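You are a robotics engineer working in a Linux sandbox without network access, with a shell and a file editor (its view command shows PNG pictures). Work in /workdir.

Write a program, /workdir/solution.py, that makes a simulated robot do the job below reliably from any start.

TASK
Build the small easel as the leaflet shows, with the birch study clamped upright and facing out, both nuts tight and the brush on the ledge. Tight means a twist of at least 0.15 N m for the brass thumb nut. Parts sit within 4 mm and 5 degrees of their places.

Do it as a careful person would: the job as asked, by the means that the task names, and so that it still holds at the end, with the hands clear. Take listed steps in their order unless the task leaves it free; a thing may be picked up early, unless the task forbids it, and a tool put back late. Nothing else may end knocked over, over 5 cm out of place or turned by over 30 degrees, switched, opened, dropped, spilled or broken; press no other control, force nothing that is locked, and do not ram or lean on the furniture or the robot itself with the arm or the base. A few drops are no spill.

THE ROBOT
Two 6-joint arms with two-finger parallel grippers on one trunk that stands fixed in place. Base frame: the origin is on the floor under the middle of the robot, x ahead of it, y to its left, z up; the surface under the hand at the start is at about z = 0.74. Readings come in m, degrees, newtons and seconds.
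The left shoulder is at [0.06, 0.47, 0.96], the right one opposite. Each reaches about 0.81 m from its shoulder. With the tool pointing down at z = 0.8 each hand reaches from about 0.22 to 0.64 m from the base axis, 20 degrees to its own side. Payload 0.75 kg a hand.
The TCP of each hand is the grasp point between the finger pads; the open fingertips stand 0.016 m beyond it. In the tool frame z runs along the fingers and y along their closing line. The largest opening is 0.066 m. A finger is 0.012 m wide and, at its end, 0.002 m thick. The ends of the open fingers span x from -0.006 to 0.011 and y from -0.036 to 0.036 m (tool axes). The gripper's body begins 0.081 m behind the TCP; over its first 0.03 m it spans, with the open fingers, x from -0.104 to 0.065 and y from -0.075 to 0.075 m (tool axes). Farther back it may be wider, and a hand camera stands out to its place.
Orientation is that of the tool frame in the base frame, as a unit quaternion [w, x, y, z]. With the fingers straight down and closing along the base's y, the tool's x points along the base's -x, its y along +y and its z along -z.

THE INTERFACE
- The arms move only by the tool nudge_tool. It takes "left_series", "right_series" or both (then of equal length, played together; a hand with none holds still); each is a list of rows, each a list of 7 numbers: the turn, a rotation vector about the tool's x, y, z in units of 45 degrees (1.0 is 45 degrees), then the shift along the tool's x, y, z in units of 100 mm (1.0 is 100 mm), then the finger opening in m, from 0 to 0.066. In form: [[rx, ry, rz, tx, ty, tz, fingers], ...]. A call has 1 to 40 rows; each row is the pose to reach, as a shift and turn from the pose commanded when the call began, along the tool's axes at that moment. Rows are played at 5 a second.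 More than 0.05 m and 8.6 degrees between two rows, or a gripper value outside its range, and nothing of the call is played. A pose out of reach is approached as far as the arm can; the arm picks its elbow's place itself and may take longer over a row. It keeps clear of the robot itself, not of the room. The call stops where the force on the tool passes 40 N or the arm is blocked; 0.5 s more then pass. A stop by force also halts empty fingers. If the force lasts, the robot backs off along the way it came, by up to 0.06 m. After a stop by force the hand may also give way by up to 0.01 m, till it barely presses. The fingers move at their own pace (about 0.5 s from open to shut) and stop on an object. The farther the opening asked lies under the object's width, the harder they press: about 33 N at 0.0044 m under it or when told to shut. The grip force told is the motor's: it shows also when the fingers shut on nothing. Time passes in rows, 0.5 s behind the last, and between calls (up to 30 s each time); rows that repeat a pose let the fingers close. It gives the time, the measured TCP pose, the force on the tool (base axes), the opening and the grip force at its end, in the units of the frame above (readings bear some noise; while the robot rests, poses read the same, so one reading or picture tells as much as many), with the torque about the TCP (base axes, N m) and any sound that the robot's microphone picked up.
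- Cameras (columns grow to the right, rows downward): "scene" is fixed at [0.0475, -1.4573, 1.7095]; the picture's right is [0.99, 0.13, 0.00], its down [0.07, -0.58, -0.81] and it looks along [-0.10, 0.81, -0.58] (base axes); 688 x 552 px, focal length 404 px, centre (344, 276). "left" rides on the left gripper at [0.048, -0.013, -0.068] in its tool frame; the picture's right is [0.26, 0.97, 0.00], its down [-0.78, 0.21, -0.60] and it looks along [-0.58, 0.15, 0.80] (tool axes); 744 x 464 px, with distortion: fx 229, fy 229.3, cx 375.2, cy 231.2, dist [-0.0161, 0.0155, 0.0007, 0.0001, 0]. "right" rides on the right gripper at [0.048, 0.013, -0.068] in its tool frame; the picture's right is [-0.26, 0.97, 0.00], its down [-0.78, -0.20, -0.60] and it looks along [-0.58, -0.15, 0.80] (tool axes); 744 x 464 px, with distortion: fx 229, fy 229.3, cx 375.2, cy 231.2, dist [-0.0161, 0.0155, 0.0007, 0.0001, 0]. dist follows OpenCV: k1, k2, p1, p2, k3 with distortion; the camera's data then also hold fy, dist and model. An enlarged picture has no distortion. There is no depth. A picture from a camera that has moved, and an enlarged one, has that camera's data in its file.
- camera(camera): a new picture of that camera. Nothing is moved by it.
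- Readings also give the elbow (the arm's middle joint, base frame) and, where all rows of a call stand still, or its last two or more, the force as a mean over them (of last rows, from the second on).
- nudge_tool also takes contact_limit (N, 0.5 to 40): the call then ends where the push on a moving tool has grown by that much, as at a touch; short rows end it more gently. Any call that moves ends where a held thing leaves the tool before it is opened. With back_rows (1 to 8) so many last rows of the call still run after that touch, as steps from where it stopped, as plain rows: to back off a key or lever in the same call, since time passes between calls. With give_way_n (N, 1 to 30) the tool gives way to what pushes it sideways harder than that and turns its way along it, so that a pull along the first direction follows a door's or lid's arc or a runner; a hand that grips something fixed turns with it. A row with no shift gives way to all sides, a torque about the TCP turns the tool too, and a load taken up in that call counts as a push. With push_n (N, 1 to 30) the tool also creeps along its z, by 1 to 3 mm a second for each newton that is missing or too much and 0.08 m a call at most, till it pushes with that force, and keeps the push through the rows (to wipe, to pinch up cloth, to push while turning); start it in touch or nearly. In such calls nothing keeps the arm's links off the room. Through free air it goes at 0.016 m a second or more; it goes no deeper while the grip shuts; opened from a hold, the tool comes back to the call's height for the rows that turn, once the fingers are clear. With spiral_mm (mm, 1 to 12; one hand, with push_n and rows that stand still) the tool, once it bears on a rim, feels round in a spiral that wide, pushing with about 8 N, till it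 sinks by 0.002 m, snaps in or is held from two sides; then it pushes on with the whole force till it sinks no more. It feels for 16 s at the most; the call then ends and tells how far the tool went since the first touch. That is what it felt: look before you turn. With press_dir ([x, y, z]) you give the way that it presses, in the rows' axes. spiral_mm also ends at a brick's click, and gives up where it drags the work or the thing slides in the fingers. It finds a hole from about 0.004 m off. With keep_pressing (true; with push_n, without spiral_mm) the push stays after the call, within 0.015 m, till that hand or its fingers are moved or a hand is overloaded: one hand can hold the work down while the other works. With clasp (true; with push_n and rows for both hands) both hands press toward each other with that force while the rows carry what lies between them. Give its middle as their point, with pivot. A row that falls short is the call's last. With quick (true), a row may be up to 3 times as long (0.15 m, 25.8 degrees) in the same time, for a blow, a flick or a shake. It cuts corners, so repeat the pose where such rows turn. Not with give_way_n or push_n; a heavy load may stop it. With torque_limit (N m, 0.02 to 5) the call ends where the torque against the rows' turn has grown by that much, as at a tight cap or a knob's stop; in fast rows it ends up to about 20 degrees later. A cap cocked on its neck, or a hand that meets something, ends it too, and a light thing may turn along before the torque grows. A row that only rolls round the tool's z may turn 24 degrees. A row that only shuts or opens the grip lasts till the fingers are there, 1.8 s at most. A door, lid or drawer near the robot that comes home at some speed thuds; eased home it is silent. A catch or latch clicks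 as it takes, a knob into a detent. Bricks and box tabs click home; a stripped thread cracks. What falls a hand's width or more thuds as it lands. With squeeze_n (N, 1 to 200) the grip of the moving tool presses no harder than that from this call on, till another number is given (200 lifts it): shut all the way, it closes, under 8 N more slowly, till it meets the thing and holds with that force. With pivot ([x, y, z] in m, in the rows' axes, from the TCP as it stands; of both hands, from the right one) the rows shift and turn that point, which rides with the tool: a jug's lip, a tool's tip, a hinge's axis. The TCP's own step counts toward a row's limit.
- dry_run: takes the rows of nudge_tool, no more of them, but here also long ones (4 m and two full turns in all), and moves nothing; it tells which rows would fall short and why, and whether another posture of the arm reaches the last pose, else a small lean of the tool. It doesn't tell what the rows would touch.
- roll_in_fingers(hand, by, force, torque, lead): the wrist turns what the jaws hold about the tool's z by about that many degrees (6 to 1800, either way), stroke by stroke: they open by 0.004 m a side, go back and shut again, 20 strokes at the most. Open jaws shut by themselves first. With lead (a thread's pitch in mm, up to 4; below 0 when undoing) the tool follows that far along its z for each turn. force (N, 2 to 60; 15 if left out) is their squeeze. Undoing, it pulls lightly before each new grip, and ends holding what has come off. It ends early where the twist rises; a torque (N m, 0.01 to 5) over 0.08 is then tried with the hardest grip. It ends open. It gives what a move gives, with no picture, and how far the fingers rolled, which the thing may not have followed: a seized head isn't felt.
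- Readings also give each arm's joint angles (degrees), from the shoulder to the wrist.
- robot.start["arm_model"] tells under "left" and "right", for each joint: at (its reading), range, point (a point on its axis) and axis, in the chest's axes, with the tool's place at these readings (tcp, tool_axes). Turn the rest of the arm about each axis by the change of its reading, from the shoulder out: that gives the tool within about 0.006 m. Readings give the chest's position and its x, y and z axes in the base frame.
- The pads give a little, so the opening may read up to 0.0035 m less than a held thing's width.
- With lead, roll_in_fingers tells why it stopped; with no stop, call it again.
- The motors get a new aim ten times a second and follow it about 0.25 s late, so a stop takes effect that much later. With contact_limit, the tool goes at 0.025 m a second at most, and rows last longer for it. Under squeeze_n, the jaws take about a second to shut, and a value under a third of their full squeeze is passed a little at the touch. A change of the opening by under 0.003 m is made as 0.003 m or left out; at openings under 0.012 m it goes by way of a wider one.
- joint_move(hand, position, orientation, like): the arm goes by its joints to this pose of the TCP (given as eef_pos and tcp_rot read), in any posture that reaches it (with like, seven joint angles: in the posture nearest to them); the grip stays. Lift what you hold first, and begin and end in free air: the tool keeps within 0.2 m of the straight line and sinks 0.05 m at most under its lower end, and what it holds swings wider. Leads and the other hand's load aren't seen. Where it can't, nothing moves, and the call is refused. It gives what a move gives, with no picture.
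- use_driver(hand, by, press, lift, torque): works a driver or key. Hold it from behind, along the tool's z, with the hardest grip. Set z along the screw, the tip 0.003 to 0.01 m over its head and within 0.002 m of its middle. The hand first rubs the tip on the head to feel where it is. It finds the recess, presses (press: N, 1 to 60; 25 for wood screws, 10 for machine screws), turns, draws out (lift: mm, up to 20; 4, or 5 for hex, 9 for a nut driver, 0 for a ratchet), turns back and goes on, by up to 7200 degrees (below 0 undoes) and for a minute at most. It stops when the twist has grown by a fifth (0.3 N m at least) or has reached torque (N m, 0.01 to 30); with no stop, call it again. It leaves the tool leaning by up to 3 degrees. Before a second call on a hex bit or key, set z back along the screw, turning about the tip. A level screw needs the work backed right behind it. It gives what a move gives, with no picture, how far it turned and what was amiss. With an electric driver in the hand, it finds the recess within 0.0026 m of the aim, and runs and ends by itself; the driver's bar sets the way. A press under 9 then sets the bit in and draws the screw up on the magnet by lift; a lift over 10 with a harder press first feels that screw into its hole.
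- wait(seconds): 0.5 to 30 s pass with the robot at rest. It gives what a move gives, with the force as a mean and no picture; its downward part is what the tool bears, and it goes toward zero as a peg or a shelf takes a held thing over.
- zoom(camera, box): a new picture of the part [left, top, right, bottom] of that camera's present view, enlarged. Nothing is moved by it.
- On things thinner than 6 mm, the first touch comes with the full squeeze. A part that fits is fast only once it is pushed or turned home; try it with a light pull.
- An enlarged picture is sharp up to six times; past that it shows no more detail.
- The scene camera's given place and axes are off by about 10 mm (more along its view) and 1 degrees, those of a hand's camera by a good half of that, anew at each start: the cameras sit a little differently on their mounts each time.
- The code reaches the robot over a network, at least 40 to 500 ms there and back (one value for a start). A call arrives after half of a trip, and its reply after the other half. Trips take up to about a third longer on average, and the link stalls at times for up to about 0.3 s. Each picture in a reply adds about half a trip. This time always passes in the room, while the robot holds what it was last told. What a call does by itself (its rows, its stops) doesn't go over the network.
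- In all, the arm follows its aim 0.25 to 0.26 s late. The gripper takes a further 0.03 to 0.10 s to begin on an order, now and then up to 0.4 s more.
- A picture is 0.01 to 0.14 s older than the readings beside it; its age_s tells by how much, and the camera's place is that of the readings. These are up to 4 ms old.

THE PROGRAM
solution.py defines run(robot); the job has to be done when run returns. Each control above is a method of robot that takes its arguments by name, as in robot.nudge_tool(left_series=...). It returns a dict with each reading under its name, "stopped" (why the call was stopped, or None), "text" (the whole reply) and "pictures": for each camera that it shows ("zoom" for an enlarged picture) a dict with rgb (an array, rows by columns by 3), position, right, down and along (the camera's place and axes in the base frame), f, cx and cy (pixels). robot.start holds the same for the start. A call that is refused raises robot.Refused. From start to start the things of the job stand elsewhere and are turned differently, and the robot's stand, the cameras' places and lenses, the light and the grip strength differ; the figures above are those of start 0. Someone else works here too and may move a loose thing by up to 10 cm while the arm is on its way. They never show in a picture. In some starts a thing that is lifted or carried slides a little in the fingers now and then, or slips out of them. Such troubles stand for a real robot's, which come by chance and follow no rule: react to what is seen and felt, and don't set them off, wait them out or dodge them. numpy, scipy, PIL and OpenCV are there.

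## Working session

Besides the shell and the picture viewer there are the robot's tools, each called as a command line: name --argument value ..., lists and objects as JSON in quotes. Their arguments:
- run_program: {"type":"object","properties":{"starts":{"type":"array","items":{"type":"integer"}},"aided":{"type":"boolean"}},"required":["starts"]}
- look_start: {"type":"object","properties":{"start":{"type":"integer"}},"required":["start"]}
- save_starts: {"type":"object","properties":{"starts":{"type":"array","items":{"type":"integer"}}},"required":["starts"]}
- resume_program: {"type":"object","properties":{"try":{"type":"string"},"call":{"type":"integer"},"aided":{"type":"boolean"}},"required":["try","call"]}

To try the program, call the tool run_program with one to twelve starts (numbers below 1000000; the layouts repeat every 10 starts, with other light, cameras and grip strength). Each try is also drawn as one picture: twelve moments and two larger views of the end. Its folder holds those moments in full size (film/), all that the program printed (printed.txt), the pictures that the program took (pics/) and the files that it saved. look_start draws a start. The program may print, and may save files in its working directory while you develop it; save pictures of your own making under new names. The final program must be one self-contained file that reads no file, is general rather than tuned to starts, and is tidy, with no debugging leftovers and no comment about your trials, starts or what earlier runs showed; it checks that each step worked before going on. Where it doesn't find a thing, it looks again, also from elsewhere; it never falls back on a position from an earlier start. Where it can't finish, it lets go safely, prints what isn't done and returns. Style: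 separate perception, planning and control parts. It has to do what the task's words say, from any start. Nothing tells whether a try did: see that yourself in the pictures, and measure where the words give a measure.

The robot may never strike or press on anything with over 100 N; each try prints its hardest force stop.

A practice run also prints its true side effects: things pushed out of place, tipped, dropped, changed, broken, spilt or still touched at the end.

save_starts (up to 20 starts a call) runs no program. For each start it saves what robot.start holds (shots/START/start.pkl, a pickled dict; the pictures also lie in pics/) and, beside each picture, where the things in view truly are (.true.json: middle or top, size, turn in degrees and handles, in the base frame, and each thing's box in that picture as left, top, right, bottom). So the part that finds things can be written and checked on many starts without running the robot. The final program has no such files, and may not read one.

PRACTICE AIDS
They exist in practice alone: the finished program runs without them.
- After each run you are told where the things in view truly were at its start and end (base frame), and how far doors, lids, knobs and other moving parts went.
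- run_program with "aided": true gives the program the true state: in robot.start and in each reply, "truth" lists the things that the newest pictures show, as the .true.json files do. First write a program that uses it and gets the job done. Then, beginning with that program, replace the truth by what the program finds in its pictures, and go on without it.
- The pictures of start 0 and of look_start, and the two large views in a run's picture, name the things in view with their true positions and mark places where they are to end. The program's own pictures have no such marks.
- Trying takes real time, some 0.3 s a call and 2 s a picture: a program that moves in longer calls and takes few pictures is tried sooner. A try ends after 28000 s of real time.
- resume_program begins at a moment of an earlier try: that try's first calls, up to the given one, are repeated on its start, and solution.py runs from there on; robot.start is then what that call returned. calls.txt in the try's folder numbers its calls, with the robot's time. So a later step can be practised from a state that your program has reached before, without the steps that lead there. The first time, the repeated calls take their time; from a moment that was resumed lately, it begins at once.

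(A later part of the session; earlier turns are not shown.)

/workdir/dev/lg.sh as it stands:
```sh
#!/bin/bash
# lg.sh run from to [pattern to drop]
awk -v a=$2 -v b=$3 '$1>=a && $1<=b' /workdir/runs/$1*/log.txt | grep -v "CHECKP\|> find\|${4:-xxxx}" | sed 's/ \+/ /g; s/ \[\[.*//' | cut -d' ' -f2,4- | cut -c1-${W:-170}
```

run_program --starts '[120,121,122,123,124,125,126,127,128,129,132,136]'

```text
start 120: the program ran to its end; ended at 1825 s after 929 calls; force stops 0; side effects: none; picture: runs/041_start120/film.png
truly, at the start (base frame, m): easel upright middle [0.475, 0.051, 0.759], turned -92.0 degrees; easel upright middle [0.485, 0.109, 0.759], turned -88.0 degrees; easel mast middle [0.465, 0.157, 0.759], turned -89.0 degrees; easel ledge middle [0.463, -0.33, 0.761], turned -179.0 degrees; birch study middle [0.625, -0.375, 0.813], turned -90.0 degrees; easel clamp block middle [0.565, -0.442, 0.763], turned 113.0 degrees; easel head rail middle [0.46, 0.212, 0.758], turned -1.0 degrees; sable brush middle [0.345, -0.12, 0.765], turned -112.0 degrees; brass thumb nut middle [0.629, 0.217, 0.759], turned -128.0 degrees; brass thumb nut middle [0.621, 0.068, 0.759], turned -179.0 degrees; easel base middle [0.507, -0.12, 0.774], turned -90.0 degrees; easel work board middle [0.49, -0.12, 0.759], turned -90.0 degrees; folded painting t-shirt middle [0.47, 0.415, 0.771], turned -89.0 degrees; folded painting t-shirt middle [0.48, 0.419, 0.75], turned -91.0 degrees
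truly, at the end (base frame, m): easel upright middle [0.501, -0.051, 0.878], turned -91.0 degrees; easel upright middle [0.499, -0.19, 0.878], turned 89.0 degrees; easel mast middle [0.502, -0.121, 0.887], turned 89.0 degrees; easel ledge middle [0.47, -0.12, 0.807], turned -91.0 degrees; birch study middle [0.483, -0.12, 0.872], turned -91.0 degrees; easel clamp block middle [0.512, -0.121, 0.934], turned 89.0 degrees; easel head rail middle [0.521, -0.12, 0.972], turned 89.0 degrees; sable brush middle [0.456, -0.12, 0.819], turned 179.0 degrees; brass thumb nut middle [0.523, -0.189, 0.987], turned -175.0 degrees; brass thumb nut middle [0.525, -0.052, 0.987], turned 75.0 degrees; folded painting t-shirt middle [0.47, 0.415, 0.771], turned -89.0 degrees; folded painting t-shirt middle [0.48, 0.419, 0.75], turned -91.0 degrees
Trying again: the left arm has no free way
Trying again: the rail does not sit in its place
calls 929 clock 1824.5 real 3021 cpu 101

start 121: the program ran to its end; ended at 1513 s after 903 calls; force stops 0; side effects: none; picture: runs/041_start121/film.png
truly, at the start (base frame, m): easel upright middle [0.425, 0.101, 0.759], turned -92.0 degrees; easel upright middle [0.435, 0.159, 0.759], turned -88.0 degrees; easel mast middle [0.415, 0.207, 0.759], turned -89.0 degrees; easel ledge middle [0.444, -0.265, 0.761], turned -177.0 degrees; birch study middle [0.575, -0.325, 0.813], turned -90.0 degrees; easel clamp block middle [0.432, -0.358, 0.763], turned 95.0 degrees; easel head rail middle [0.376, 0.279, 0.758], turned -6.0 degrees; sable brush middle [0.295, -0.07, 0.765], turned -110.0 degrees; brass thumb nut middle [0.602, 0.033, 0.759], turned -106.0 degrees; brass thumb nut middle [0.625, 0.13, 0.752], turned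 -89.0 degrees; easel base middle [0.457, -0.07, 0.774], turned -90.0 degrees; easel work board middle [0.44, -0.07, 0.759], turned -90.0 degrees; folded painting t-shirt middle [0.42, 0.465, 0.771], turned -89.0 degrees; folded painting t-shirt middle [0.43, 0.469, 0.75], turned -91.0 degrees
truly, at the end (base frame, m): easel upright middle [0.443, -0.142, 0.878], turned -92.0 degrees; easel upright middle [0.449, -0.003, 0.878], turned -92.0 degrees; easel mast middle [0.448, -0.072, 0.887], turned 88.0 degrees; easel ledge middle [0.416, -0.071, 0.807], turned -92.0 degrees; birch study middle [0.43, -0.071, 0.871], turned -92.0 degrees; easel clamp block middle [0.458, -0.073, 0.934], turned 88.0 degrees; easel head rail middle [0.467, -0.074, 0.972], turned -92.0 degrees; sable brush middle [0.401, -0.069, 0.819], turned -2.0 degrees; brass thumb nut middle [0.466, -0.143, 0.987], turned -10.0 degrees; folded painting t-shirt middle [0.42, 0.465, 0.771], turned -89.0 degrees; folded painting t-shirt middle [0.43, 0.469, 0.75], turned -91.0 degrees; blue ringed brush middle [0.62, -0.512, 0.761], turned -90.0 degrees; red ringed brush middle [0.62, -0.544, 0.761], turned -90.0 degrees
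Trying again: the clamp is not where it was
calls 903 clock 1513.4 real 2608 cpu 99

start 122: the program ran to its end; ended at 2053 s after 939 calls; force stops 0; side effects: none; picture: runs/041_start122/film.png
truly, at the start (base frame, m): easel upright middle [0.475, 0.101, 0.759], turned -92.0 degrees; easel upright middle [0.485, 0.159, 0.759], turned -88.0 degrees; easel mast middle [0.465, 0.207, 0.759], turned -89.0 degrees; easel ledge middle [0.352, -0.338, 0.761], turned -102.0 degrees; birch study middle [0.625, -0.325, 0.813], turned -90.0 degrees; easel clamp block middle [0.493, -0.419, 0.763], turned -13.0 degrees; easel head rail middle [0.46, 0.262, 0.758], turned -1.0 degrees; sable brush middle [0.345, -0.07, 0.765], turned -94.0 degrees; brass thumb nut middle [0.372, 0.046, 0.759], turned -84.0 degrees; brass thumb nut middle [0.673, 0.243, 0.752], turned 85.0 degrees; easel base middle [0.507, -0.07, 0.774], turned -90.0 degrees; easel work board middle [0.49, -0.07, 0.759], turned -90.0 degrees; folded painting t-shirt middle [0.47, 0.465, 0.771], turned -89.0 degrees
truly, at the end (base frame, m): easel upright middle [0.501, -0.001, 0.878], turned -92.0 degrees; easel upright middle [0.497, -0.14, 0.878], turned -92.0 degrees; easel mast middle [0.501, -0.07, 0.887], turned 88.0 degrees; easel ledge middle [0.469, -0.069, 0.807], turned -92.0 degrees; birch study middle [0.483, -0.07, 0.871], turned -92.0 degrees; easel clamp block middle [0.511, -0.07, 0.934], turned 88.0 degrees; easel head rail middle [0.52, -0.071, 0.972], turned 88.0 degrees; sable brush middle [0.454, -0.07, 0.819], turned -2.0 degrees; brass thumb nut middle [0.524, -0.001, 0.987], turned -91.0 degrees; brass thumb nut middle [0.52, -0.14, 0.987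], turned -17.0 degrees; folded painting t-shirt middle [0.47, 0.465, 0.771], turned -89.0 degrees; folded painting t-shirt middle [0.48, 0.469, 0.75], turned -91.0 degrees
Trying again: there is no way to handle the nut 2
Trying again: the nut 2 did not come up
Trying again: the mast does not show from the hand
Trying again: the mast does not show from the hand
Trying again: something holds the mast back
Trying again: the nut 2 did not come up
calls 939 clock 2053.0 real 3399 cpu 120

start 123: the program ran to its end; ended at 1606 s after 962 calls; force stops 0; side effects: none; picture: runs/041_start123/film.png
truly, at the start (base frame, m): easel upright middle [0.475, 0.151, 0.759], turned -92.0 degrees; easel upright middle [0.485, 0.209, 0.759], turned -88.0 degrees; easel mast middle [0.465, 0.257, 0.759], turned -89.0 degrees; easel ledge middle [0.407, -0.23, 0.761], turned -21.0 degrees; birch study middle [0.625, -0.275, 0.813], turned -90.0 degrees; easel clamp block middle [0.384, -0.393, 0.759], turned -35.0 degrees; easel head rail middle [0.46, 0.312, 0.758], turned -1.0 degrees; sable brush middle [0.345, -0.02, 0.765], turned -107.0 degrees; brass thumb nut middle [0.656, 0.227, 0.759], turned -163.0 degrees; brass thumb nut middle [0.655, 0.118, 0.759], turned 71.0 degrees; folded painting t-shirt middle [0.47, 0.516, 0.771], turned -89.0 degrees; folded painting t-shirt middle [0.48, 0.52, 0.75], turned -91.0 degrees; easel base middle [0.508, -0.02, 0.774], turned -90.0 degrees; easel work board middle [0.49, -0.02, 0.759], turned -90.0 degrees
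truly, at the end (base frame, m): easel upright middle [0.5, 0.049, 0.878], turned -90.0 degrees; easel upright middle [0.499, -0.09, 0.878], turned -90.0 degrees; easel mast middle [0.502, -0.021, 0.887], turned -90.0 degrees; easel ledge middle [0.47, -0.021, 0.807], turned -90.0 degrees; birch study middle [0.484, -0.023, 0.871], turned -90.0 degrees; easel clamp block middle [0.512, -0.021, 0.934], turned 90.0 degrees; easel head rail middle [0.52, -0.022, 0.972], turned 89.0 degrees; sable brush middle [0.455, -0.02, 0.819], turned -1.0 degrees; brass thumb nut middle [0.524, 0.048, 0.987], turned -75.0 degrees; brass thumb nut middle [0.523, -0.09, 0.987], turned -123.0 degrees; folded painting t-shirt middle [0.47, 0.516, 0.771], turned -89.0 degrees; folded painting t-shirt middle [0.48, 0.52, 0.75], turned -91.0 degrees
calls 962 clock 1606.2 real 2913 cpu 105

start 124: the program ran to its end; ended at 1527 s after 902 calls; force stops 0; side effects: none; picture: runs/041_start124/film.png
truly, at the start (base frame, m): easel upright middle [0.475, 0.151, 0.759], turned -92.0 degrees; easel upright middle [0.485, 0.209, 0.759], turned -88.0 degrees; easel mast middle [0.465, 0.257, 0.759], turned -89.0 degrees; easel ledge middle [0.337, -0.31, 0.761], turned -93.0 degrees; birch study middle [0.625, -0.275, 0.813], turned -90.0 degrees; easel clamp block middle [0.572, -0.311, 0.763], turned 15.0 degrees; easel head rail middle [0.443, 0.327, 0.758], turned 178.0 degrees; sable brush middle [0.345, -0.02, 0.765], turned -106.0 degrees; brass thumb nut middle [0.634, 0.204, 0.759], turned -67.0 degrees; brass thumb nut middle [0.661, 0.132, 0.759], turned 148.0 degrees; folded painting t-shirt middle [0.47, 0.515, 0.771], turned -89.0 degrees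; easel base middle [0.507, -0.02, 0.774], turned -90.0 degrees; easel work board middle [0.49, -0.02, 0.759], turned -90.0 degrees; folded painting t-shirt middle [0.48, 0.519, 0.75], turned -91.0 degrees
truly, at the end (base frame, m): easel upright middle [0.501, -0.089, 0.878], turned -90.0 degrees; easel upright middle [0.501, 0.05, 0.878], turned -90.0 degrees; easel mast middle [0.503, -0.019, 0.887], turned -90.0 degrees; easel ledge middle [0.472, -0.02, 0.807], turned -90.0 degrees; birch study middle [0.485, -0.019, 0.871], turned -90.0 degrees; easel clamp block middle [0.514, -0.019, 0.934], turned 90.0 degrees; easel head rail middle [0.523, -0.019, 0.972], turned 90.0 degrees; sable brush middle [0.457, -0.019, 0.819], turned 0.0 degrees; brass thumb nut middle [0.525, 0.049, 0.987], turned -154.0 degrees; brass thumb nut middle [0.525, -0.088, 0.987], turned 179.0 degrees; folded painting t-shirt middle [0.47, 0.515, 0.771], turned -89.0 degrees; folded painting t-shirt middle [0.48, 0.519, 0.75], turned -91.0 degrees
calls 902 clock 1527.2 real 2775 cpu 95

start 125: the program ran to its end; ended at 1449 s after 798 calls; force stops 0; side effects: none; picture: runs/041_start125/film.png
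truly, at the start (base frame, m): easel upright middle [0.425, 0.051, 0.759], turned -92.0 degrees; easel upright middle [0.435, 0.109, 0.759], turned -88.0 degrees; easel mast middle [0.415, 0.157, 0.759], turned -89.0 degrees; easel ledge middle [0.405, -0.334, 0.761], turned 1.0 degrees; birch study middle [0.575, -0.375, 0.813], turned -90.0 degrees; easel clamp block middle [0.339, -0.421, 0.763], turned 13.0 degrees; easel head rail middle [0.476, 0.202, 0.758], turned 178.0 degrees; sable brush middle [0.295, -0.12, 0.765], turned -104.0 degrees; brass thumb nut middle [0.582, 0.014, 0.759], turned 165.0 degrees; brass thumb nut middle [0.325, 0.214, 0.759], turned 86.0 degrees; easel base middle [0.458, -0.12, 0.774], turned -90.0 degrees; easel work board middle [0.44, -0.12, 0.759], turned -90.0 degrees; folded painting t-shirt middle [0.42, 0.415, 0.771], turned -89.0 degrees; folded painting t-shirt middle [0.43, 0.42, 0.75], turned -91.0 degrees
truly, at the end (base frame, m): easel upright middle [0.448, -0.191, 0.878], turned -91.0 degrees; easel upright middle [0.45, -0.052, 0.878], turned -91.0 degrees; easel mast middle [0.451, -0.122, 0.887], turned -91.0 degrees; easel ledge middle [0.419, -0.121, 0.807], turned -91.0 degrees; birch study middle [0.433, -0.121, 0.871], turned -91.0 degrees; easel clamp block middle [0.462, -0.122, 0.934], turned -91.0 degrees; easel head rail middle [0.471, -0.121, 0.972], turned 89.0 degrees; sable brush middle [0.405, -0.12, 0.819], turned 179.0 degrees; brass thumb nut middle [0.474, -0.053, 0.987], turned -180.0 degrees; brass thumb nut middle [0.471, -0.191, 0.987], turned 108.0 degrees; folded painting t-shirt middle [0.42, 0.415, 0.771], turned -89.0 degrees; folded painting t-shirt middle [0.43, 0.42, 0.75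], turned -91.0 degrees; easel base middle [0.456, -0.122, 0.774], turned -91.0 degrees
calls 798 clock 1449.0 real 2519 cpu 86

start 126: the program ran to its end; ended at 2280 s after 1127 calls; force stops 0; side effects: none; picture: runs/041_start126/film.png
truly, at the start (base frame, m): easel upright middle [0.525, 0.151, 0.759], turned -92.0 degrees; easel upright middle [0.535, 0.209, 0.759], turned -88.0 degrees; easel mast middle [0.515, 0.257, 0.759], turned -89.0 degrees; easel ledge middle [0.523, -0.238, 0.761], turned 158.0 degrees; birch study middle [0.675, -0.275, 0.813], turned -90.0 degrees; easel clamp block middle [0.443, -0.383, 0.759], turned -15.0 degrees; easel head rail middle [0.569, 0.347, 0.758], turned 177.0 degrees; sable brush middle [0.395, -0.02, 0.765], turned -105.0 degrees; brass thumb nut middle [0.697, 0.331, 0.759], turned -173.0 degrees; brass thumb nut middle [0.416, 0.34, 0.759], turned 169.0 degrees; folded painting t-shirt middle [0.52, 0.515, 0.771], turned -89.0 degrees; folded painting t-shirt middle [0.53, 0.519, 0.75], turned -91.0 degrees; easel base middle [0.557, -0.02, 0.774], turned -90.0 degrees; easel work board middle [0.54, -0.02, 0.759], turned -90.0 degrees
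truly, at the end (base frame, m): easel upright middle [0.552, -0.089, 0.878], turned 90.0 degrees; easel upright middle [0.551, 0.05, 0.878], turned -90.0 degrees; easel mast middle [0.554, -0.019, 0.887], turned -90.0 degrees; easel ledge middle [0.522, -0.02, 0.807], turned -90.0 degrees; birch study middle [0.535, -0.02, 0.872], turned -90.0 degrees; easel clamp block middle [0.564, -0.018, 0.934], turned 90.0 degrees; easel head rail middle [0.574, -0.019, 0.972], turned 90.0 degrees; sable brush middle [0.508, -0.022, 0.819], turned -3.0 degrees; brass thumb nut middle [0.575, 0.05, 0.987], turned -146.0 degrees; brass thumb nut middle [0.576, -0.089, 0.987], turned 38.0 degrees; folded painting t-shirt middle [0.52, 0.515, 0.771], turned -89.0 degrees; folded painting t-shirt middle [0.53, 0.519, 0.75], turned -91.0 degrees
Trying again: the clamp is not where it was
Trying again: the nut 2 does not show from the hand
Trying again: the nut 2 does not show from the hand
Trying again: the nut 2 does not show from the hand
calls 1127 clock 2280.2 real 3627 cpu 145

start 127: the program ran to its end; ended at 1649 s after 885 calls; force stops 0; side effects: none; picture: runs/041_start127/film.png
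truly, at the start (base frame, m): easel upright middle [0.425, 0.101, 0.759], turned -92.0 degrees; easel upright middle [0.435, 0.159, 0.759], turned -88.0 degrees; easel mast middle [0.415, 0.207, 0.759], turned -89.0 degrees; easel ledge middle [0.405, -0.284, 0.761], turned 1.0 degrees; birch study middle [0.575, -0.325, 0.813], turned -90.0 degrees; easel clamp block middle [0.347, -0.451, 0.761], turned 67.0 degrees; easel head rail middle [0.41, 0.262, 0.758], turned -1.0 degrees; sable brush middle [0.295, -0.07, 0.765], turned -107.0 degrees; brass thumb nut middle [0.607, 0.179, 0.759], turned 5.0 degrees; brass thumb nut middle [0.627, -0.097, 0.752], turned -88.0 degrees; easel base middle [0.457, -0.07, 0.774], turned -90.0 degrees; easel work board middle [0.44, -0.07, 0.759], turned -90.0 degrees; folded painting t-shirt middle [0.42, 0.465, 0.771], turned -89.0 degrees; folded painting t-shirt middle [0.43, 0.469, 0.75], turned -91.0 degrees
truly, at the end (base frame, m): easel upright middle [0.451, -0.001, 0.878], turned -91.0 degrees; easel upright middle [0.449, -0.141, 0.878], turned 89.0 degrees; easel mast middle [0.452, -0.071, 0.887], turned 89.0 degrees; easel ledge middle [0.421, -0.071, 0.807], turned -91.0 degrees; birch study middle [0.434, -0.071, 0.871], turned -91.0 degrees; easel clamp block middle [0.463, -0.071, 0.934], turned -91.0 degrees; easel head rail middle [0.471, -0.071, 0.972], turned 89.0 degrees; sable brush middle [0.406, -0.069, 0.819], turned -1.0 degrees; brass thumb nut middle [0.475, -0.002, 0.987], turned 81.0 degrees; brass thumb nut middle [0.473, -0.141, 0.987], turned -11.0 degrees; folded painting t-shirt middle [0.42, 0.465, 0.771], turned -89.0 degrees; folded painting t-shirt middle [0.43, 0.469, 0.75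], turned -91.0 degrees; blue ringed brush middle [0.62, -0.512, 0.761], turned -90.0 degrees; red ringed brush middle [0.62, -0.544, 0.761], turned -90.0 degrees
Trying again: the upright 1 did not come up
calls 885 clock 1649.2 real 2733 cpu 108

start 128: the program ran to its end; ended at 1583 s after 916 calls; force stops 0; side effects: none; picture: runs/041_start128/film.png
truly, at the start (base frame, m): easel upright middle [0.475, 0.151, 0.759], turned -92.0 degrees; easel upright middle [0.485, 0.209, 0.759], turned -88.0 degrees; easel mast middle [0.465, 0.257, 0.759], turned -89.0 degrees; easel ledge middle [0.405, -0.228, 0.761], turned -17.0 degrees; birch study middle [0.625, -0.275, 0.813], turned -90.0 degrees; easel clamp block middle [0.519, -0.344, 0.763], turned 127.0 degrees; easel head rail middle [0.45, 0.332, 0.758], turned -162.0 degrees; sable brush middle [0.345, -0.02, 0.765], turned -107.0 degrees; brass thumb nut middle [0.659, 0.143, 0.759], turned 126.0 degrees; brass thumb nut middle [0.569, 0.324, 0.759], turned -157.0 degrees; easel base middle [0.508, -0.02, 0.774], turned -90.0 degrees; easel work board middle [0.49, -0.02, 0.759], turned -90.0 degrees; folded painting t-shirt middle [0.47, 0.516, 0.771], turned -89.0 degrees; folded painting t-shirt middle [0.48, 0.52, 0.75], turned -91.0 degrees
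truly, at the end (base frame, m): easel upright middle [0.5, 0.048, 0.878], turned -91.0 degrees; easel upright middle [0.499, -0.091, 0.878], turned 89.0 degrees; easel mast middle [0.502, -0.021, 0.887], turned -91.0 degrees; easel ledge middle [0.47, -0.022, 0.807], turned -91.0 degrees; birch study middle [0.484, -0.021, 0.871], turned -91.0 degrees; easel clamp block middle [0.512, -0.021, 0.934], turned -91.0 degrees; easel head rail middle [0.521, -0.021, 0.972], turned -90.0 degrees; sable brush middle [0.455, -0.022, 0.819], turned -1.0 degrees; brass thumb nut middle [0.522, -0.091, 0.987], turned 154.0 degrees; brass thumb nut middle [0.524, 0.047, 0.987], turned -121.0 degrees; folded painting t-shirt middle [0.47, 0.516, 0.771], turned -89.0 degrees; folded painting t-shirt middle [0.48, 0.52, 0.75], turned -91.0 degrees
Trying again: the left arm was stopped
Trying again: the nut 2 has moved
Trying again: the base has moved
calls 916 clock 1582.7 real 2839 cpu 124

start 129: the program ran to its end; ended at 1600 s after 935 calls; force stops 0; side effects: none; picture: runs/041_start129/film.png
truly, at the start (base frame, m): easel upright middle [0.425, 0.101, 0.759], turned -92.0 degrees; easel upright middle [0.435, 0.159, 0.759], turned -88.0 degrees; easel mast middle [0.415, 0.207, 0.759], turned -89.0 degrees; easel ledge middle [0.412, -0.246, 0.761], turned -7.0 degrees; birch study middle [0.575, -0.325, 0.813], turned -90.0 degrees; easel clamp block middle [0.311, -0.389, 0.763], turned 147.0 degrees; easel head rail middle [0.41, 0.262, 0.758], turned -1.0 degrees; sable brush middle [0.295, -0.07, 0.765], turned -110.0 degrees; brass thumb nut middle [0.609, 0.08, 0.759], turned 64.0 degrees; brass thumb nut middle [0.582, -0.095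, 0.759], turned 54.0 degrees; easel base middle [0.458, -0.07, 0.774], turned -90.0 degrees; easel work board middle [0.44, -0.07, 0.759], turned -90.0 degrees; folded painting t-shirt middle [0.42, 0.465, 0.771], turned -89.0 degrees; folded painting t-shirt middle [0.43, 0.47, 0.75], turned -91.0 degrees
truly, at the end (base frame, m): easel upright middle [0.444, -0.142, 0.878], turned 88.0 degrees; easel upright middle [0.449, -0.003, 0.878], turned -92.0 degrees; easel mast middle [0.449, -0.073, 0.887], turned -92.0 degrees; easel ledge middle [0.417, -0.072, 0.807], turned -92.0 degrees; birch study middle [0.431, -0.071, 0.871], turned -92.0 degrees; easel clamp block middle [0.459, -0.073, 0.934], turned -92.0 degrees; easel head rail middle [0.468, -0.074, 0.972], turned -92.0 degrees; sable brush middle [0.403, -0.07, 0.819], turned -2.0 degrees; brass thumb nut middle [0.472, -0.003, 0.987], turned 139.0 degrees; brass thumb nut middle [0.468, -0.143, 0.987], turned -19.0 degrees; folded painting t-shirt middle [0.42, 0.465, 0.771], turned -89.0 degrees; folded painting t-shirt middle [0.43, 0.47, 0.75], turned -91.0 degrees; blue ringed brush middle [0.62, -0.512, 0.761], turned -90.0 degrees
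Trying again: the upright 2 did not come up
calls 935 clock 1600.3 real 2700 cpu 109

start 132: the program ran to its end; ended at 1828 s after 985 calls; force stops 0; side effects: none; picture: runs/041_start132/film.png
truly, at the start (base frame, m): easel upright middle [0.475, 0.101, 0.759], turned -92.0 degrees; easel upright middle [0.485, 0.159, 0.759], turned -88.0 degrees; easel mast middle [0.465, 0.207, 0.759], turned -89.0 degrees; easel ledge middle [0.352, -0.338, 0.761], turned -102.0 degrees; birch study middle [0.625, -0.325, 0.813], turned -90.0 degrees; easel clamp block middle [0.493, -0.419, 0.763], turned -13.0 degrees; easel head rail middle [0.46, 0.262, 0.758], turned -1.0 degrees; sable brush middle [0.345, -0.07, 0.765], turned -94.0 degrees; brass thumb nut middle [0.372, 0.046, 0.759], turned -84.0 degrees; brass thumb nut middle [0.673, 0.243, 0.752], turned 85.0 degrees; easel base middle [0.508, -0.07, 0.774], turned -90.0 degrees; easel work board middle [0.49, -0.07, 0.759], turned -90.0 degrees; folded painting t-shirt middle [0.47, 0.466, 0.771], turned -89.0 degrees
truly, at the end (base frame, m): easel upright middle [0.501, -0.137, 0.878], turned 90.0 degrees; easel upright middle [0.502, 0.002, 0.878], turned -90.0 degrees; easel mast middle [0.504, -0.068, 0.887], turned -90.0 degrees; easel ledge middle [0.472, -0.068, 0.807], turned -90.0 degrees; birch study middle [0.486, -0.07, 0.871], turned -90.0 degrees; easel clamp block middle [0.514, -0.068, 0.934], turned 90.0 degrees; easel head rail middle [0.523, -0.068, 0.972], turned 89.0 degrees; sable brush middle [0.457, -0.069, 0.819], turned 180.0 degrees; brass thumb nut middle [0.526, 0.001, 0.987], turned -170.0 degrees; brass thumb nut middle [0.525, -0.137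, 0.987], turned -69.0 degrees; folded painting t-shirt middle [0.47, 0.466, 0.771], turned -89.0 degrees; folded painting t-shirt middle [0.48, 0.47, 0.75], turned -91.0 degrees
Trying again: the left arm cannot reach that far
calls 985 clock 1827.7 real 3086 cpu 108

start 136: the program ran to its end; ended at 1766 s after 974 calls; force stops 0; side effects: none; picture: runs/041_start136/film.png
truly, at the start (base frame, m): easel upright middle [0.525, 0.151, 0.759], turned -92.0 degrees; easel upright middle [0.535, 0.209, 0.759], turned -88.0 degrees; easel mast middle [0.515, 0.257, 0.759], turned -89.0 degrees; easel ledge middle [0.523, -0.238, 0.761], turned 158.0 degrees; birch study middle [0.675, -0.275, 0.813], turned -90.0 degrees; easel clamp block middle [0.443, -0.383, 0.759], turned -15.0 degrees; easel head rail middle [0.569, 0.347, 0.758], turned 177.0 degrees; sable brush middle [0.395, -0.02, 0.765], turned -105.0 degrees; brass thumb nut middle [0.697, 0.331, 0.759], turned -173.0 degrees; brass thumb nut middle [0.416, 0.34, 0.759], turned 169.0 degrees; easel base middle [0.557, -0.02, 0.774], turned -90.0 degrees; easel work board middle [0.54, -0.02, 0.759], turned -90.0 degrees; folded painting t-shirt middle [0.52, 0.515, 0.771], turned -89.0 degrees; folded painting t-shirt middle [0.53, 0.519, 0.75], turned -91.0 degrees
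truly, at the end (base frame, m): easel upright middle [0.546, -0.091, 0.878], turned 89.0 degrees; easel upright middle [0.549, 0.048, 0.878], turned -91.0 degrees; easel mast middle [0.55, -0.022, 0.887], turned -91.0 degrees; easel ledge middle [0.518, -0.021, 0.807], turned -91.0 degrees; birch study middle [0.532, -0.021, 0.871], turned -91.0 degrees; easel clamp block middle [0.56, -0.022, 0.934], turned 89.0 degrees; easel head rail middle [0.568, -0.022, 0.972], turned 89.0 degrees; sable brush middle [0.503, -0.018, 0.819], turned -1.0 degrees; brass thumb nut middle [0.57, -0.091, 0.987], turned 177.0 degrees; brass thumb nut middle [0.573, 0.048, 0.987], turned -131.0 degrees; folded painting t-shirt middle [0.52, 0.515, 0.771], turned -89.0 degrees; folded painting t-shirt middle [0.53, 0.519, 0.75], turned -91.0 degrees
Trying again: the study did not come up
Trying again: the rail did not come up
Trying again: the nut 2 did not come up
calls 974 clock 1765.8 real 3073 cpu 144
```

View /workdir/runs/041_start121/film.png

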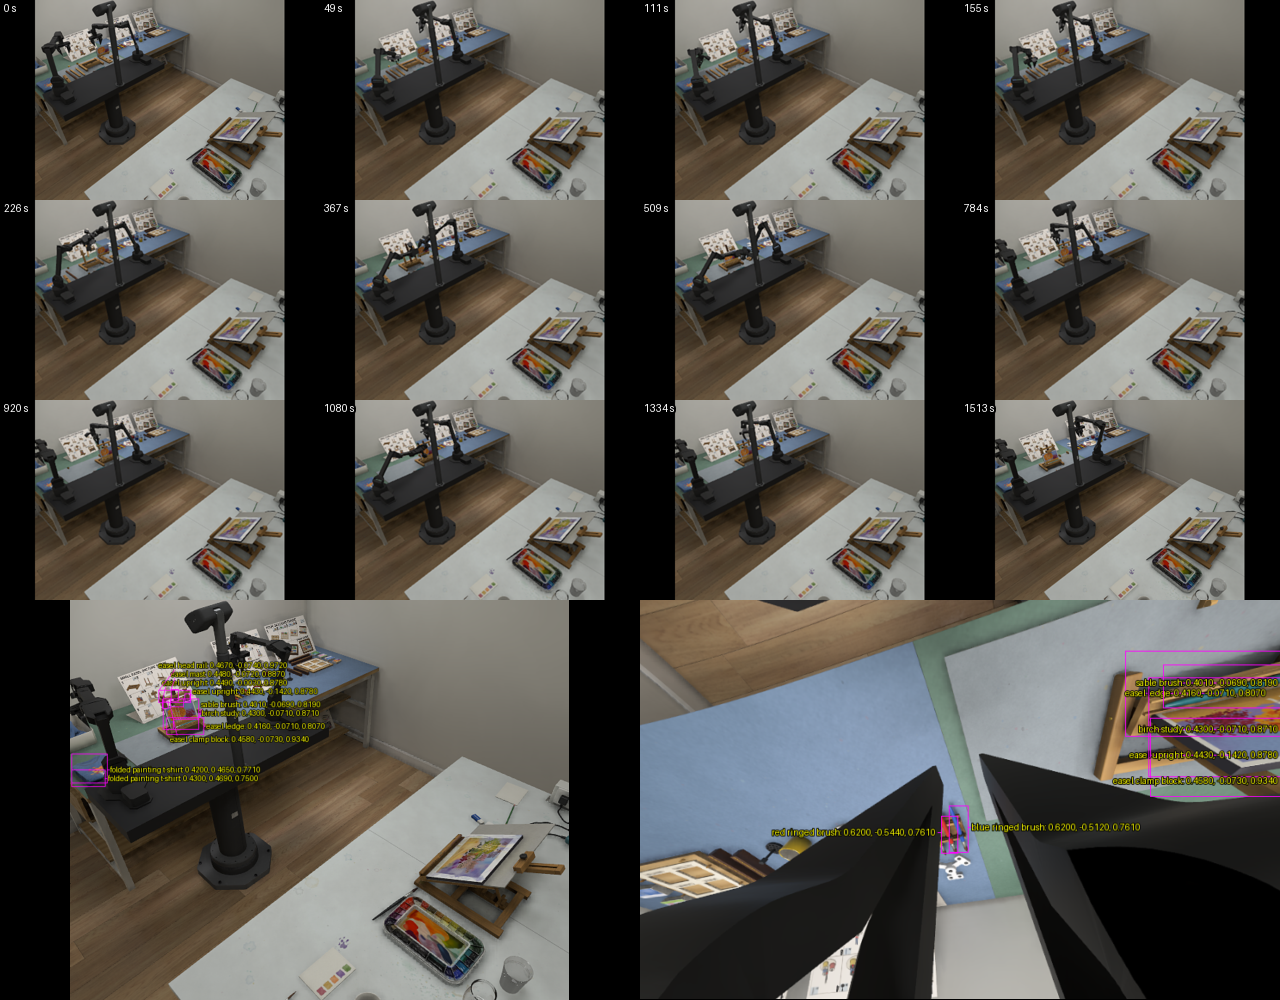

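```bash
cd /workdir; for s in 120 122 126 128 132 136; do echo == $s; grep -nE "TROUBLE|STEP" runs/041_start$s/log.txt | awk '{$1="";print}' | tr '\n' ';' | cut -c1-1300; echo; done; tail -22 runs/041_start121/log.txt | grep -E "=|END nut" | cut -c1-120
```

```text
== 120
 0 0 STEP 0; 27 33 STEP 1; 29 43 STEP 2; 29 43 STEP 3; 59 92 STEP 4; 103 166 STEP 5; 114 189 TROUBLE the left arm has no free way; 172 282 STEP 6; 221 370 STEP 7; 251 419 STEP 8; 251 419 STEP 9; 297 490 STEP 10; 333 551 STEP 11; 394 647 TROUBLE the rail does not sit in its place; 442 723 STEP 12; 502 803 STEP 13; 678 1252 STEP 14; 829 1681 STEP 15; 879 1742 STEP 16; 899 1773 STEP 17; 926 1813 STEP 18;

== 122
 0 0 STEP 0; 27 38 STEP 1; 27 38 STEP 2; 38 67 TROUBLE there is no way to handle the nut 2; 65 125 TROUBLE the nut 2 did not come up; 100 195 STEP 3; 130 246 STEP 4; 172 319 STEP 5; 239 442 STEP 6; 244 456 TROUBLE the mast does not show from the hand; 251 471 TROUBLE the mast does not show from the hand; 271 523 TROUBLE something holds the mast back; 334 648 STEP 7; 367 723 STEP 8; 367 723 STEP 9; 410 801 STEP 10; 447 871 STEP 11; 500 970 STEP 12; 555 1051 STEP 13; 692 1446 STEP 14; 702 1470 TROUBLE the nut 2 did not come up; 862 1913 STEP 15; 908 1984 STEP 16; 910 1992 STEP 17; 936 2040 STEP 18;

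== 126
 0 0 STEP 0; 29 33 STEP 1; 31 40 STEP 2; 31 40 STEP 3; 67 101 STEP 4; 120 202 STEP 5; 182 317 STEP 6; 231 398 STEP 7; 259 455 STEP 8; 259 455 STEP 9; 306 520 STEP 10; 334 588 TROUBLE the clamp is not where it was; 410 731 STEP 11; 459 806 STEP 12; 541 926 STEP 13; 738 1430 STEP 14; 763 1498 TROUBLE the nut 2 does not show from the hand; 768 1513 TROUBLE the nut 2 does not show from the hand; 774 1531 TROUBLE the nut 2 does not show from the hand; 955 2003 STEP 15; 2130 STEP 16; 2194 STEP 17; 2260 STEP 18;

== 128
 0 0 STEP 0; 28 22 STEP 1; 28 22 STEP 2; 28 22 STEP 3; 63 66 STEP 4; 109 135 STEP 5; 172 242 STEP 6; 208 296 STEP 7; 249 365 STEP 8; 249 365 STEP 9; 294 424 STEP 10; 349 517 STEP 11; 405 588 STEP 12; 463 642 STEP 13; 479 676 TROUBLE the left arm was stopped; 622 1044 STEP 14; 625 1054 TROUBLE the nut 2 has moved; 761 1390 STEP 15; 819 1460 TROUBLE the base has moved; 885 1528 STEP 16; 887 1533 STEP 17; 913 1572 STEP 18;

== 132
 0 0 STEP 0; 30 36 STEP 1; 30 36 STEP 2; 97 182 STEP 3; 126 221 STEP 4; 173 296 STEP 5; 242 392 STEP 6; 271 439 TROUBLE the left arm cannot reach that far; 315 507 STEP 7; 347 564 STEP 8; 347 564 STEP 9; 393 631 STEP 10; 431 692 STEP 11; 493 780 STEP 12; 545 838 STEP 13; 659 1178 STEP 14; 835 1603 STEP 15; 953 1765 STEP 16; 955 1771 STEP 17; 982 1816 STEP 18;

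== 136
 0 0 STEP 0; 27 24 STEP 1; 27 24 STEP 2; 29 29 TROUBLE the nut 2 is not where it was; 58 91 STEP 3; 90 144 STEP 4; 135 211 STEP 5; 199 317 STEP 6; 233 363 STEP 7; 245 380 TROUBLE the study did not come up; 291 463 STEP 8; 291 463 STEP 9; 338 515 STEP 10; 377 579 STEP 11; 387 596 TROUBLE the rail did not come up; 456 680 STEP 12; 506 738 STEP 13; 683 1162 STEP 14; 712 1220 TROUBLE the nut 2 did not come up; 855 1585 STEP 15; 941 1707 STEP 16; 943 1712 STEP 17; 971 1755 STEP 18;

 903  1513   =  upright 1 [-0.5 -0.   0.9] [-0.   1.7  0. ]
 903  1513   =  upright 2 [-0.4 -0.   0.7] [ 0.2  1.5 -0.3]
 903  1513   =  brush [ 1.3  0.1 -0. ] [ 0.7 -0.   0.3]
 903  1513   =  nut 1 [-5.2  3.8  0.4] [-0.9 -1.7 -0.4]
 903  1513   =  nut 2 [-1.1 -6.6  0.7] [1.9 0.2 1.1]
 903  1513   =  mast [-0.6  0.3  0.6] [ 0.2  1.8 -0.1]
 903  1513   =  rail [-6.7  0.3  0.2] [-0.1 -2.4  0.1]
 903  1513   =  study [1.6 1.  1.5] [0.1 1.3 0. ]
 903  1513   =  clamp [ 5.   1.6 -1.2] [-0.1  4.6  0.3]
 903  1513 END nut 1 base [468.4  -8.9 986.2] -152.5
 903  1513 END nut 2 base [ 462.2 -147.3  986.5] 103.1
```

```bash
cd /workdir; grep -E " see " runs/041_start121/log.txt | tail -22 | cut -c1-150; cat dev/v.py; W=150 dev/lg.sh 041_start122 239 300 'move'
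```

```text
 856  1450     see 856 right base 0.95/191 study 0.90/417
 857  1450     see 857 left base 0.56/125 study 0.77/30
 859  1452     see 859 right base 0.93/193 study 0.90/418
 860  1452     see 860 left BAD-base 0.54/125 study 0.99/29
 862  1454     see 862 right base 0.95/187 study 0.90/417
 863  1454     see 863 left base 0.58/122 study 1.00/20
 865  1455     see 865 right base 0.94/192 study 0.89/418
 866  1455     see 866 left BAD-base 0.52/124 study 0.99/18
 870  1460     see 870 right base 0.97/218 study 0.90/419
 871  1460     see 871 left base 0.67/173 study 0.84/100
 873  1464     see 873 right base 0.96/58 study 0.99/435
 877  1478     see 877 right BAD-base 0.39/75 brush 1.00/93
 879  1480     see 879 right BAD-base 0.34/60 brush 0.93/95
 884  1485     see 884 right BAD-base 0.41/82 brush 0.82/83
 887  1494     see 887 right ledge 0.80/277 brush 0.89/79
 888  1494     see 888 left base 0.88/146 ledge 0.72/377 brush 0.91/56
 891  1496     see 891 right ledge 0.65/169/s0.14 brush 0.87/81
 892  1496     see 892 left base 0.84/86/s0.24 ledge 0.71/264 brush 0.72/29
 894  1498     see 894 right ledge 0.87/132 brush 0.78/80
 895  1498     see 895 left base 0.91/94 ledge 0.74/228 brush 0.68/17
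 899  1502     see 899 left base 0.81/103 brush 0.72/138
 900  1502     see 900 right brush 0.63/114
"""v.py run n1 n2 ... -> pics/m.png"""
import sys,glob,cv2,numpy as np
d=glob.glob('/workdir/runs/'+sys.argv[1]+'*')[0]; fs=[]
for a in sys.argv[2:]:
    if '-' in a: lo,hi=map(int,a.split('-')); fs+=[f for f in sorted(glob.glob(d+'/v*.jpg')) if lo<=int(f[-8:-4])<=hi]
    else: fs.append(d+'/v%04d.jpg'%int(a))
ims=[cv2.resize(cv2.imread(f),(744,464)) for f in fs]; n=1 if len(ims)==1 else 2 if len(ims)<=6 else 3 if len(ims)<=12 else 4
while len(ims)%n: ims.append(ims[0]*0)
W=np.vstack([np.hstack(ims[k:k+n]) for k in range(0,len(ims),n)]); s=min(1,1750/W.shape[1])
cv2.imwrite('/workdir/pics/m.png',cv2.resize(W,None,fx=s,fy=s,interpolation=cv2.INTER_AREA)); print(len(fs))
239 see 239 right base 0.99/299 ledge 0.72/296
239 = ledge [ 0.6 -0.1 0.7] [ 0. -0.5 -0.4]
239 = upright 1 [ 0.1 -0.3 1. ] [ 1. 1.5 -0.8]
239 = upright 2 [-0.5 0.1 3.3] [-0.1 0.4 -0.9]
239 STEP 6
239 PLAN mast [left,pinch[ 0. 0. 145.] z[1. 0. 0.] y[0. 1. 0.],seat 1.1] [ -66. 66. 40. 85. 65. -103.]
239 > reach_for left mast pinch[ 0. 0. 145.] z[1. 0. 0.] y[0. 1. 0.]
240 grip left 31.0 -> 30.9 0.0
241 grip left 31.0 -> 30.9 0.0
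242 see 242 left base 0.81/98 BAD-mast 0.35/187/s0.00
242 > visit mast
242 > watch left [0.5 0.2 0.8] [mast]
244 see 244 left base 0.87/163 mast 0.81/185
244 TROUBLE the mast does not show from the hand
245 see 245 left base 0.86/271
245 PLAN mast [left,pinch[ 0. 0. 145.] z[1. 0. 0.] y[0. 1. 0.],seat 1.4] [ -66. 66. 41. 85. 65. -103.]
245 > reach_for left mast pinch[ 0. 0. 145.] z[1. 0. 0.] y[0. 1. 0.]
246 grip left 31.0 -> 30.9 0.1
247 see 247 left base 0.82/85 BAD-mast 0.42/189/s0.00
247 > visit mast
247 > watch left [0.5 0.2 0.8] [mast]
249 see 249 left base 0.94/70 BAD-mast 0.55/405/s0.01
249 > watch right [0.5 0.2 0.8] [mast]
251 see 251 right base 0.58/27/s0.14 mast 0.63/196/s0.21
251 TROUBLE the mast does not show from the hand
252 see 252 left base 0.91/216
252 PLAN mast [left,pinch[ 0. 0. 105.] z[ 1. 0. -0.3] y[ 0. -1. 0.],seat 1.8] [-65. 66. 38. 68. 63. 87.]
252 > reach_for left mast pinch[ 0. 0. 105.] z[ 1. 0. -0.3] y[ 0. -1. 0.]
252 > park right
254 grip left 31.0 -> 30.9 0.0
255 see 255 left mast 0.90/169
257 see 257 left mast 0.92/155
261 grip left 0.0 -> 16.8 30.5
263 see 263 left mast 0.84/122
263 PLAN mast [left,pinch[ 0.5 -0.1 105. ] z[ 1. 0. -0.3] y[ 0. -1. -0.],seat 1.2] [-65. 67. 37. 67. 63. 88.]
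265 > watch right [ 0.5 -0.1 0.8] [mast,ledge]
267 see 267 left base 0.88/18 ledge 0.69/212 mast 0.63/108
268 see 268 right base 0.76/214 ledge 0.74/773 mast 0.56/165/s0.09
268 * mast offs [ 5.8 4.5 129. ] turn [-1.6 -1.8 0.5] doubt 0.59 pinch [ 1. -0.4 111.5] z [ 56.3 -0.6 -10.9]
268 > line_up 0.0485
271 TROUBLE something holds the mast back
273 see 273 left base 0.92/35
274 see 274 left base 0.92/25 mast 0.75/136
274 PLAN mast [left,pinch[ 1.6 -0.4 111.8] z[ 1. -0. -0.1] y[-0. -1. 0.],hand over 0.7] [-77. 48. 72. 109. 55. 144.]
274 > hand_over left mast hand over 0.7
276 see 276 left base 0.78/132 mast 0.78/142
276 > reach_for right mast pinch[ 0. 0. 165.] z[-0.7 0. -0.7] y[0. 1. 0.]
277 grip right 31.0 -> 30.9 0.0
278 grip right 31.0 -> 30.9 0.1
279 see 279 right base 0.79/21 BAD-mast 0.81/94
281 see 281 right base 0.75/15 BAD-mast 0.79/76
284 see 284 right BAD-mast 0.77/43
287 grip right 0.0 -> 16.8 29.7
287 > let_go left
289 grip left 30.0 -> 29.9 0.0
291 see 291 right BAD-mast 0.49/36/s0.22
291 > watch left [ 0.4 -0.1 1. ] [mast]
294 see 294 left base 0.87/187 mast 0.84/398
294 PLAN mast [right,pinch[ -5.1 2.1 236.1] z[-0.7 -0. -0.7] y[ 0. 1. -0.],hand over 1.0] [ 30. 18. 85. 43. 70. -36.]
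294 > hand_over right mast hand over 1.0
296 see 296 right base 0.91/145 BAD-mast 0.61/37
296 > reach_for left mast pinch[ 0. 0. 125.] z[ 0. -1. -0.3] y[1. 0. 0.]
298 grip left 29.0 -> 29.9 0.1
300 see 300 left base 0.72/177 mast 0.81/213
```

```bash
cd /workdir; W=150 dev/lg.sh 041_start126 738 800 'XXX' | head -80
```

```text
738 see 738 right base 0.97/177 rail 0.81/92/s0.02 nut 1 0.77/106
738 * nut height 1.19 [ 2.1 -3.3 32.2]
738 = study [ 1.8 -1.3 1.3] [-0.1 1.7 0.1]
738 = ledge [0.5 0. 0.9] [-0.1 -0.3 0.1]
738 = mast [0.7 0.7 1. ] [ 0.2 1.7 -0.2]
738 = upright 1 [-0.5 0.1 1.1] [-0. 1.4 0. ]
738 = upright 2 [-0.3 -0.4 1.1] [-0.2 -1.6 -0.1]
738 = nut 1 [ 5.3 -1.2 1.1] [0.1 1.3 1.9]
738 = rail [ 6.4 -0.3 -0. ] [-0.1 1.3 0.1]
738 = clamp [-5.3 -0.7 -0.7] [ 0. -4.8 -0. ]
738 STEP 14
738 PLAN nut 2 [left,pinch[-0.7 1.3 8. ] z[ 0. -0. -1.] y[0.9 0.5 0. ],lay 5.1] [-50. 67. 33. 0. 80. 141.]
738 > reach_for left nut 2 pinch[-0.7 1.3 8. ] z[ 0. -0. -1.] y[0.9 0.5 0. ]
739 move left 281mm err [-0.4 0.4 -0. ] 0.1deg F [-2. 0.7 0.7] w 37.2
740 grip left 37.2 -> 37.2 0.1
741 see 741 left nut 2 0.89/108
742 move left 28mm err [-0.3 0.8 0.6] 0.2deg F [ 0.6 -0.9 1.6] w 37.2
743 see 743 left nut 2 0.85/110
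744 move left 20mm err [0.2 0.1 1.2] 0.3deg F [ 0. -0.5 2.3] w 37.2
745 grip left 0.0 -> 23.5 22.0
746 move left 55mm err [-0.6 -0.7 -0.8] 0.4deg F [ 0.1 1.1 -2.4] w 23.5
747 see 747 left nut 2 0.84/98
747 PLAN nut 2 [left,pinch[-0.6 1.1 8.5] z[ 0. 0. -1.] y[0.9 0.5 0. ],lay 0.5] [-48. 57. 51. 0. 71. 133.]
747 > lay left nut 2 lay 0.5
748 move left 294mm err [-0.3 -0.4 -0.2] 0.3deg F [-4.8 6.2 -0.2] w 23.5
749 see 749 left base 0.94/126 board 0.92/47 nut 2 0.83/44
750 move left 43mm err [ 0.2 -0.6 2.2] 0.3deg F [ 0.7 -1.2 1.8] w 23.5
751 move left 2mm err [ 0.7 -0.8 0.5] 0.3deg F [-0.3 0. 0. ] w 23.5
752 see 752 left nut 2 0.93/97
753 move left 15mm contact err [ 0.6 -0.1 3.8] 0.2deg F [0.2 0.1 7.6] w 23.5
753 > let_go left
755 grip left 36.5 -> 36.5 0.1
756 move left 50mm contact err [-1.5 -1.5 0.7] 0.3deg F [ 1. -0.2 -2.6] w 36.5
757 see 757 left nut 2 0.78/106
757 PLAN nut 2 [right,pinch[-1.3 0.7 11.2] z[-0.4 0.3 -0.9] y[0.5 0.9 0. ],lay 0.7] [ 55. 46. 80. -38. 50. -85.]
757 > reach_for right nut 2 pinch[-1.3 0.7 11.2] z[-0.4 0.3 -0.9] y[0.5 0.9 0. ]
757 > park left
758 move left 472mm err [ 0.1 -0.2 -0.6] 0.3deg F [ 2.7 -1. 0.4] w 36.5
759 move right 315mm err [-0.7 0.5 -0.1] 0.1deg F [0.9 0.4 1.2] w 35.5
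760 grip right 37.2 -> 35.5 0.1
761 see 761 right BAD-nut 2 0.41/86/s0.18
761 > visit nut 2
761 > watch left [0.4 0. 0.8] [nut 2]
762 move left 404mm err [-0.7 0.6 -0.6] 0.3deg F [-4.7 2. 1. ] w 36.5
763 see 763 left nut 2 0.82/134
763 TROUBLE the nut 2 does not show from the hand
764 see 764 left base 0.81/98
764 PLAN nut 2 [right,pinch[-2.1 1.2 8.8] z[-0.3 0.2 -0.9] y[0.5 0.9 0. ],lay 0.9] [ 51. 46. 79. -27. 48. -101.]
764 > reach_for right nut 2 pinch[-2.1 1.2 8.8] z[-0.3 0.2 -0.9] y[0.5 0.9 0. ]
765 move right 11mm err [-0.2 -0.4 -0.6] 0.2deg F [-4.6 -6.3 0.3] w 35.5
765 grip right 37.2 -> 35.5 0.1
766 see 766 right BAD-nut 2 0.30/76/s0.15
766 > visit nut 2
766 > watch left [0.4 0. 0.8] [nut 2]
767 move left 65mm err [-1.7 -0.3 0.4] 0.4deg F [-5.5 3.3 2. ] w 36.5
768 see 768 left nut 2 0.79/139
768 TROUBLE the nut 2 does not show from the hand
769 see 769 left base 0.66/31
769 PLAN nut 2 [right,pinch[-1.3 0.8 11. ] z[-0.3 0.2 -0.9] y[0.5 0.9 0. ],lay 0.8] [ 51. 45. 79. -27. 48. -101.]
769 > reach_for right nut 2 pinch[-1.3 0.8 11. ] z[-0.3 0.2 -0.9] y[0.5 0.9 0. ]
769 > park left
770 move left 466mm err [ 0.6 -0.2 -0.8] 0.1deg F [ 2.9 -0.6 0.2] w 36.5
771 move right 4mm err [0.6 0.5 0.1] 0.2deg F [ 4.7 6.8 -1.5] w 35.5
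771 grip right 37.2 -> 35.5 0.0
772 see 772 right BAD-nut 2 0.23/76/s0.13
772 > visit nut 2
772 > watch left [0.4 0. 0.8] [nut 2]
773 move left 425mm err [ 1.1 -0.4 1.6] 0.2deg F [-1.5 0.4 1.2] w 36.5
774 see 774 left nut 2 0.90/124
774 TROUBLE the nut 2 does not show from the hand
776 > visit base
776 > watch right [ 0.4 -0.3 0.8] [base]
777 move right 450mm err [ 0.4 -0.2 -0.2] 0.3deg F [1.2 0. 0.8] w 35.5
778 see 778 right base 0.78/496
778 PLAN nut 2 [right,pinch[-2.5 -0.9 9.1] z[-0.5 -0.2 -0.9] y[-0.3 0.9 0. ],lay 1.0] [ 55. 49. 75. -36. 55. -81.]
778 > reach_for right nut 2 pinch[-2.5 -0.9 9.1] z[-0.5 -0.2 -0.9] y[-0.3 0.9 0. ]
780 move right 430mm err [-1.6 -0.1 -1.9] 0.4deg F [-1.1 -1.8 0.8] w 35.5
780 grip right 37.2 -> 35.5 0.1
781 see 781 right nut 2 0.78/102
782 move right 28mm err [-0.3 -0.8 0.3] 0.2deg F [-3.6 -5.1 1.4] w 35.5
```

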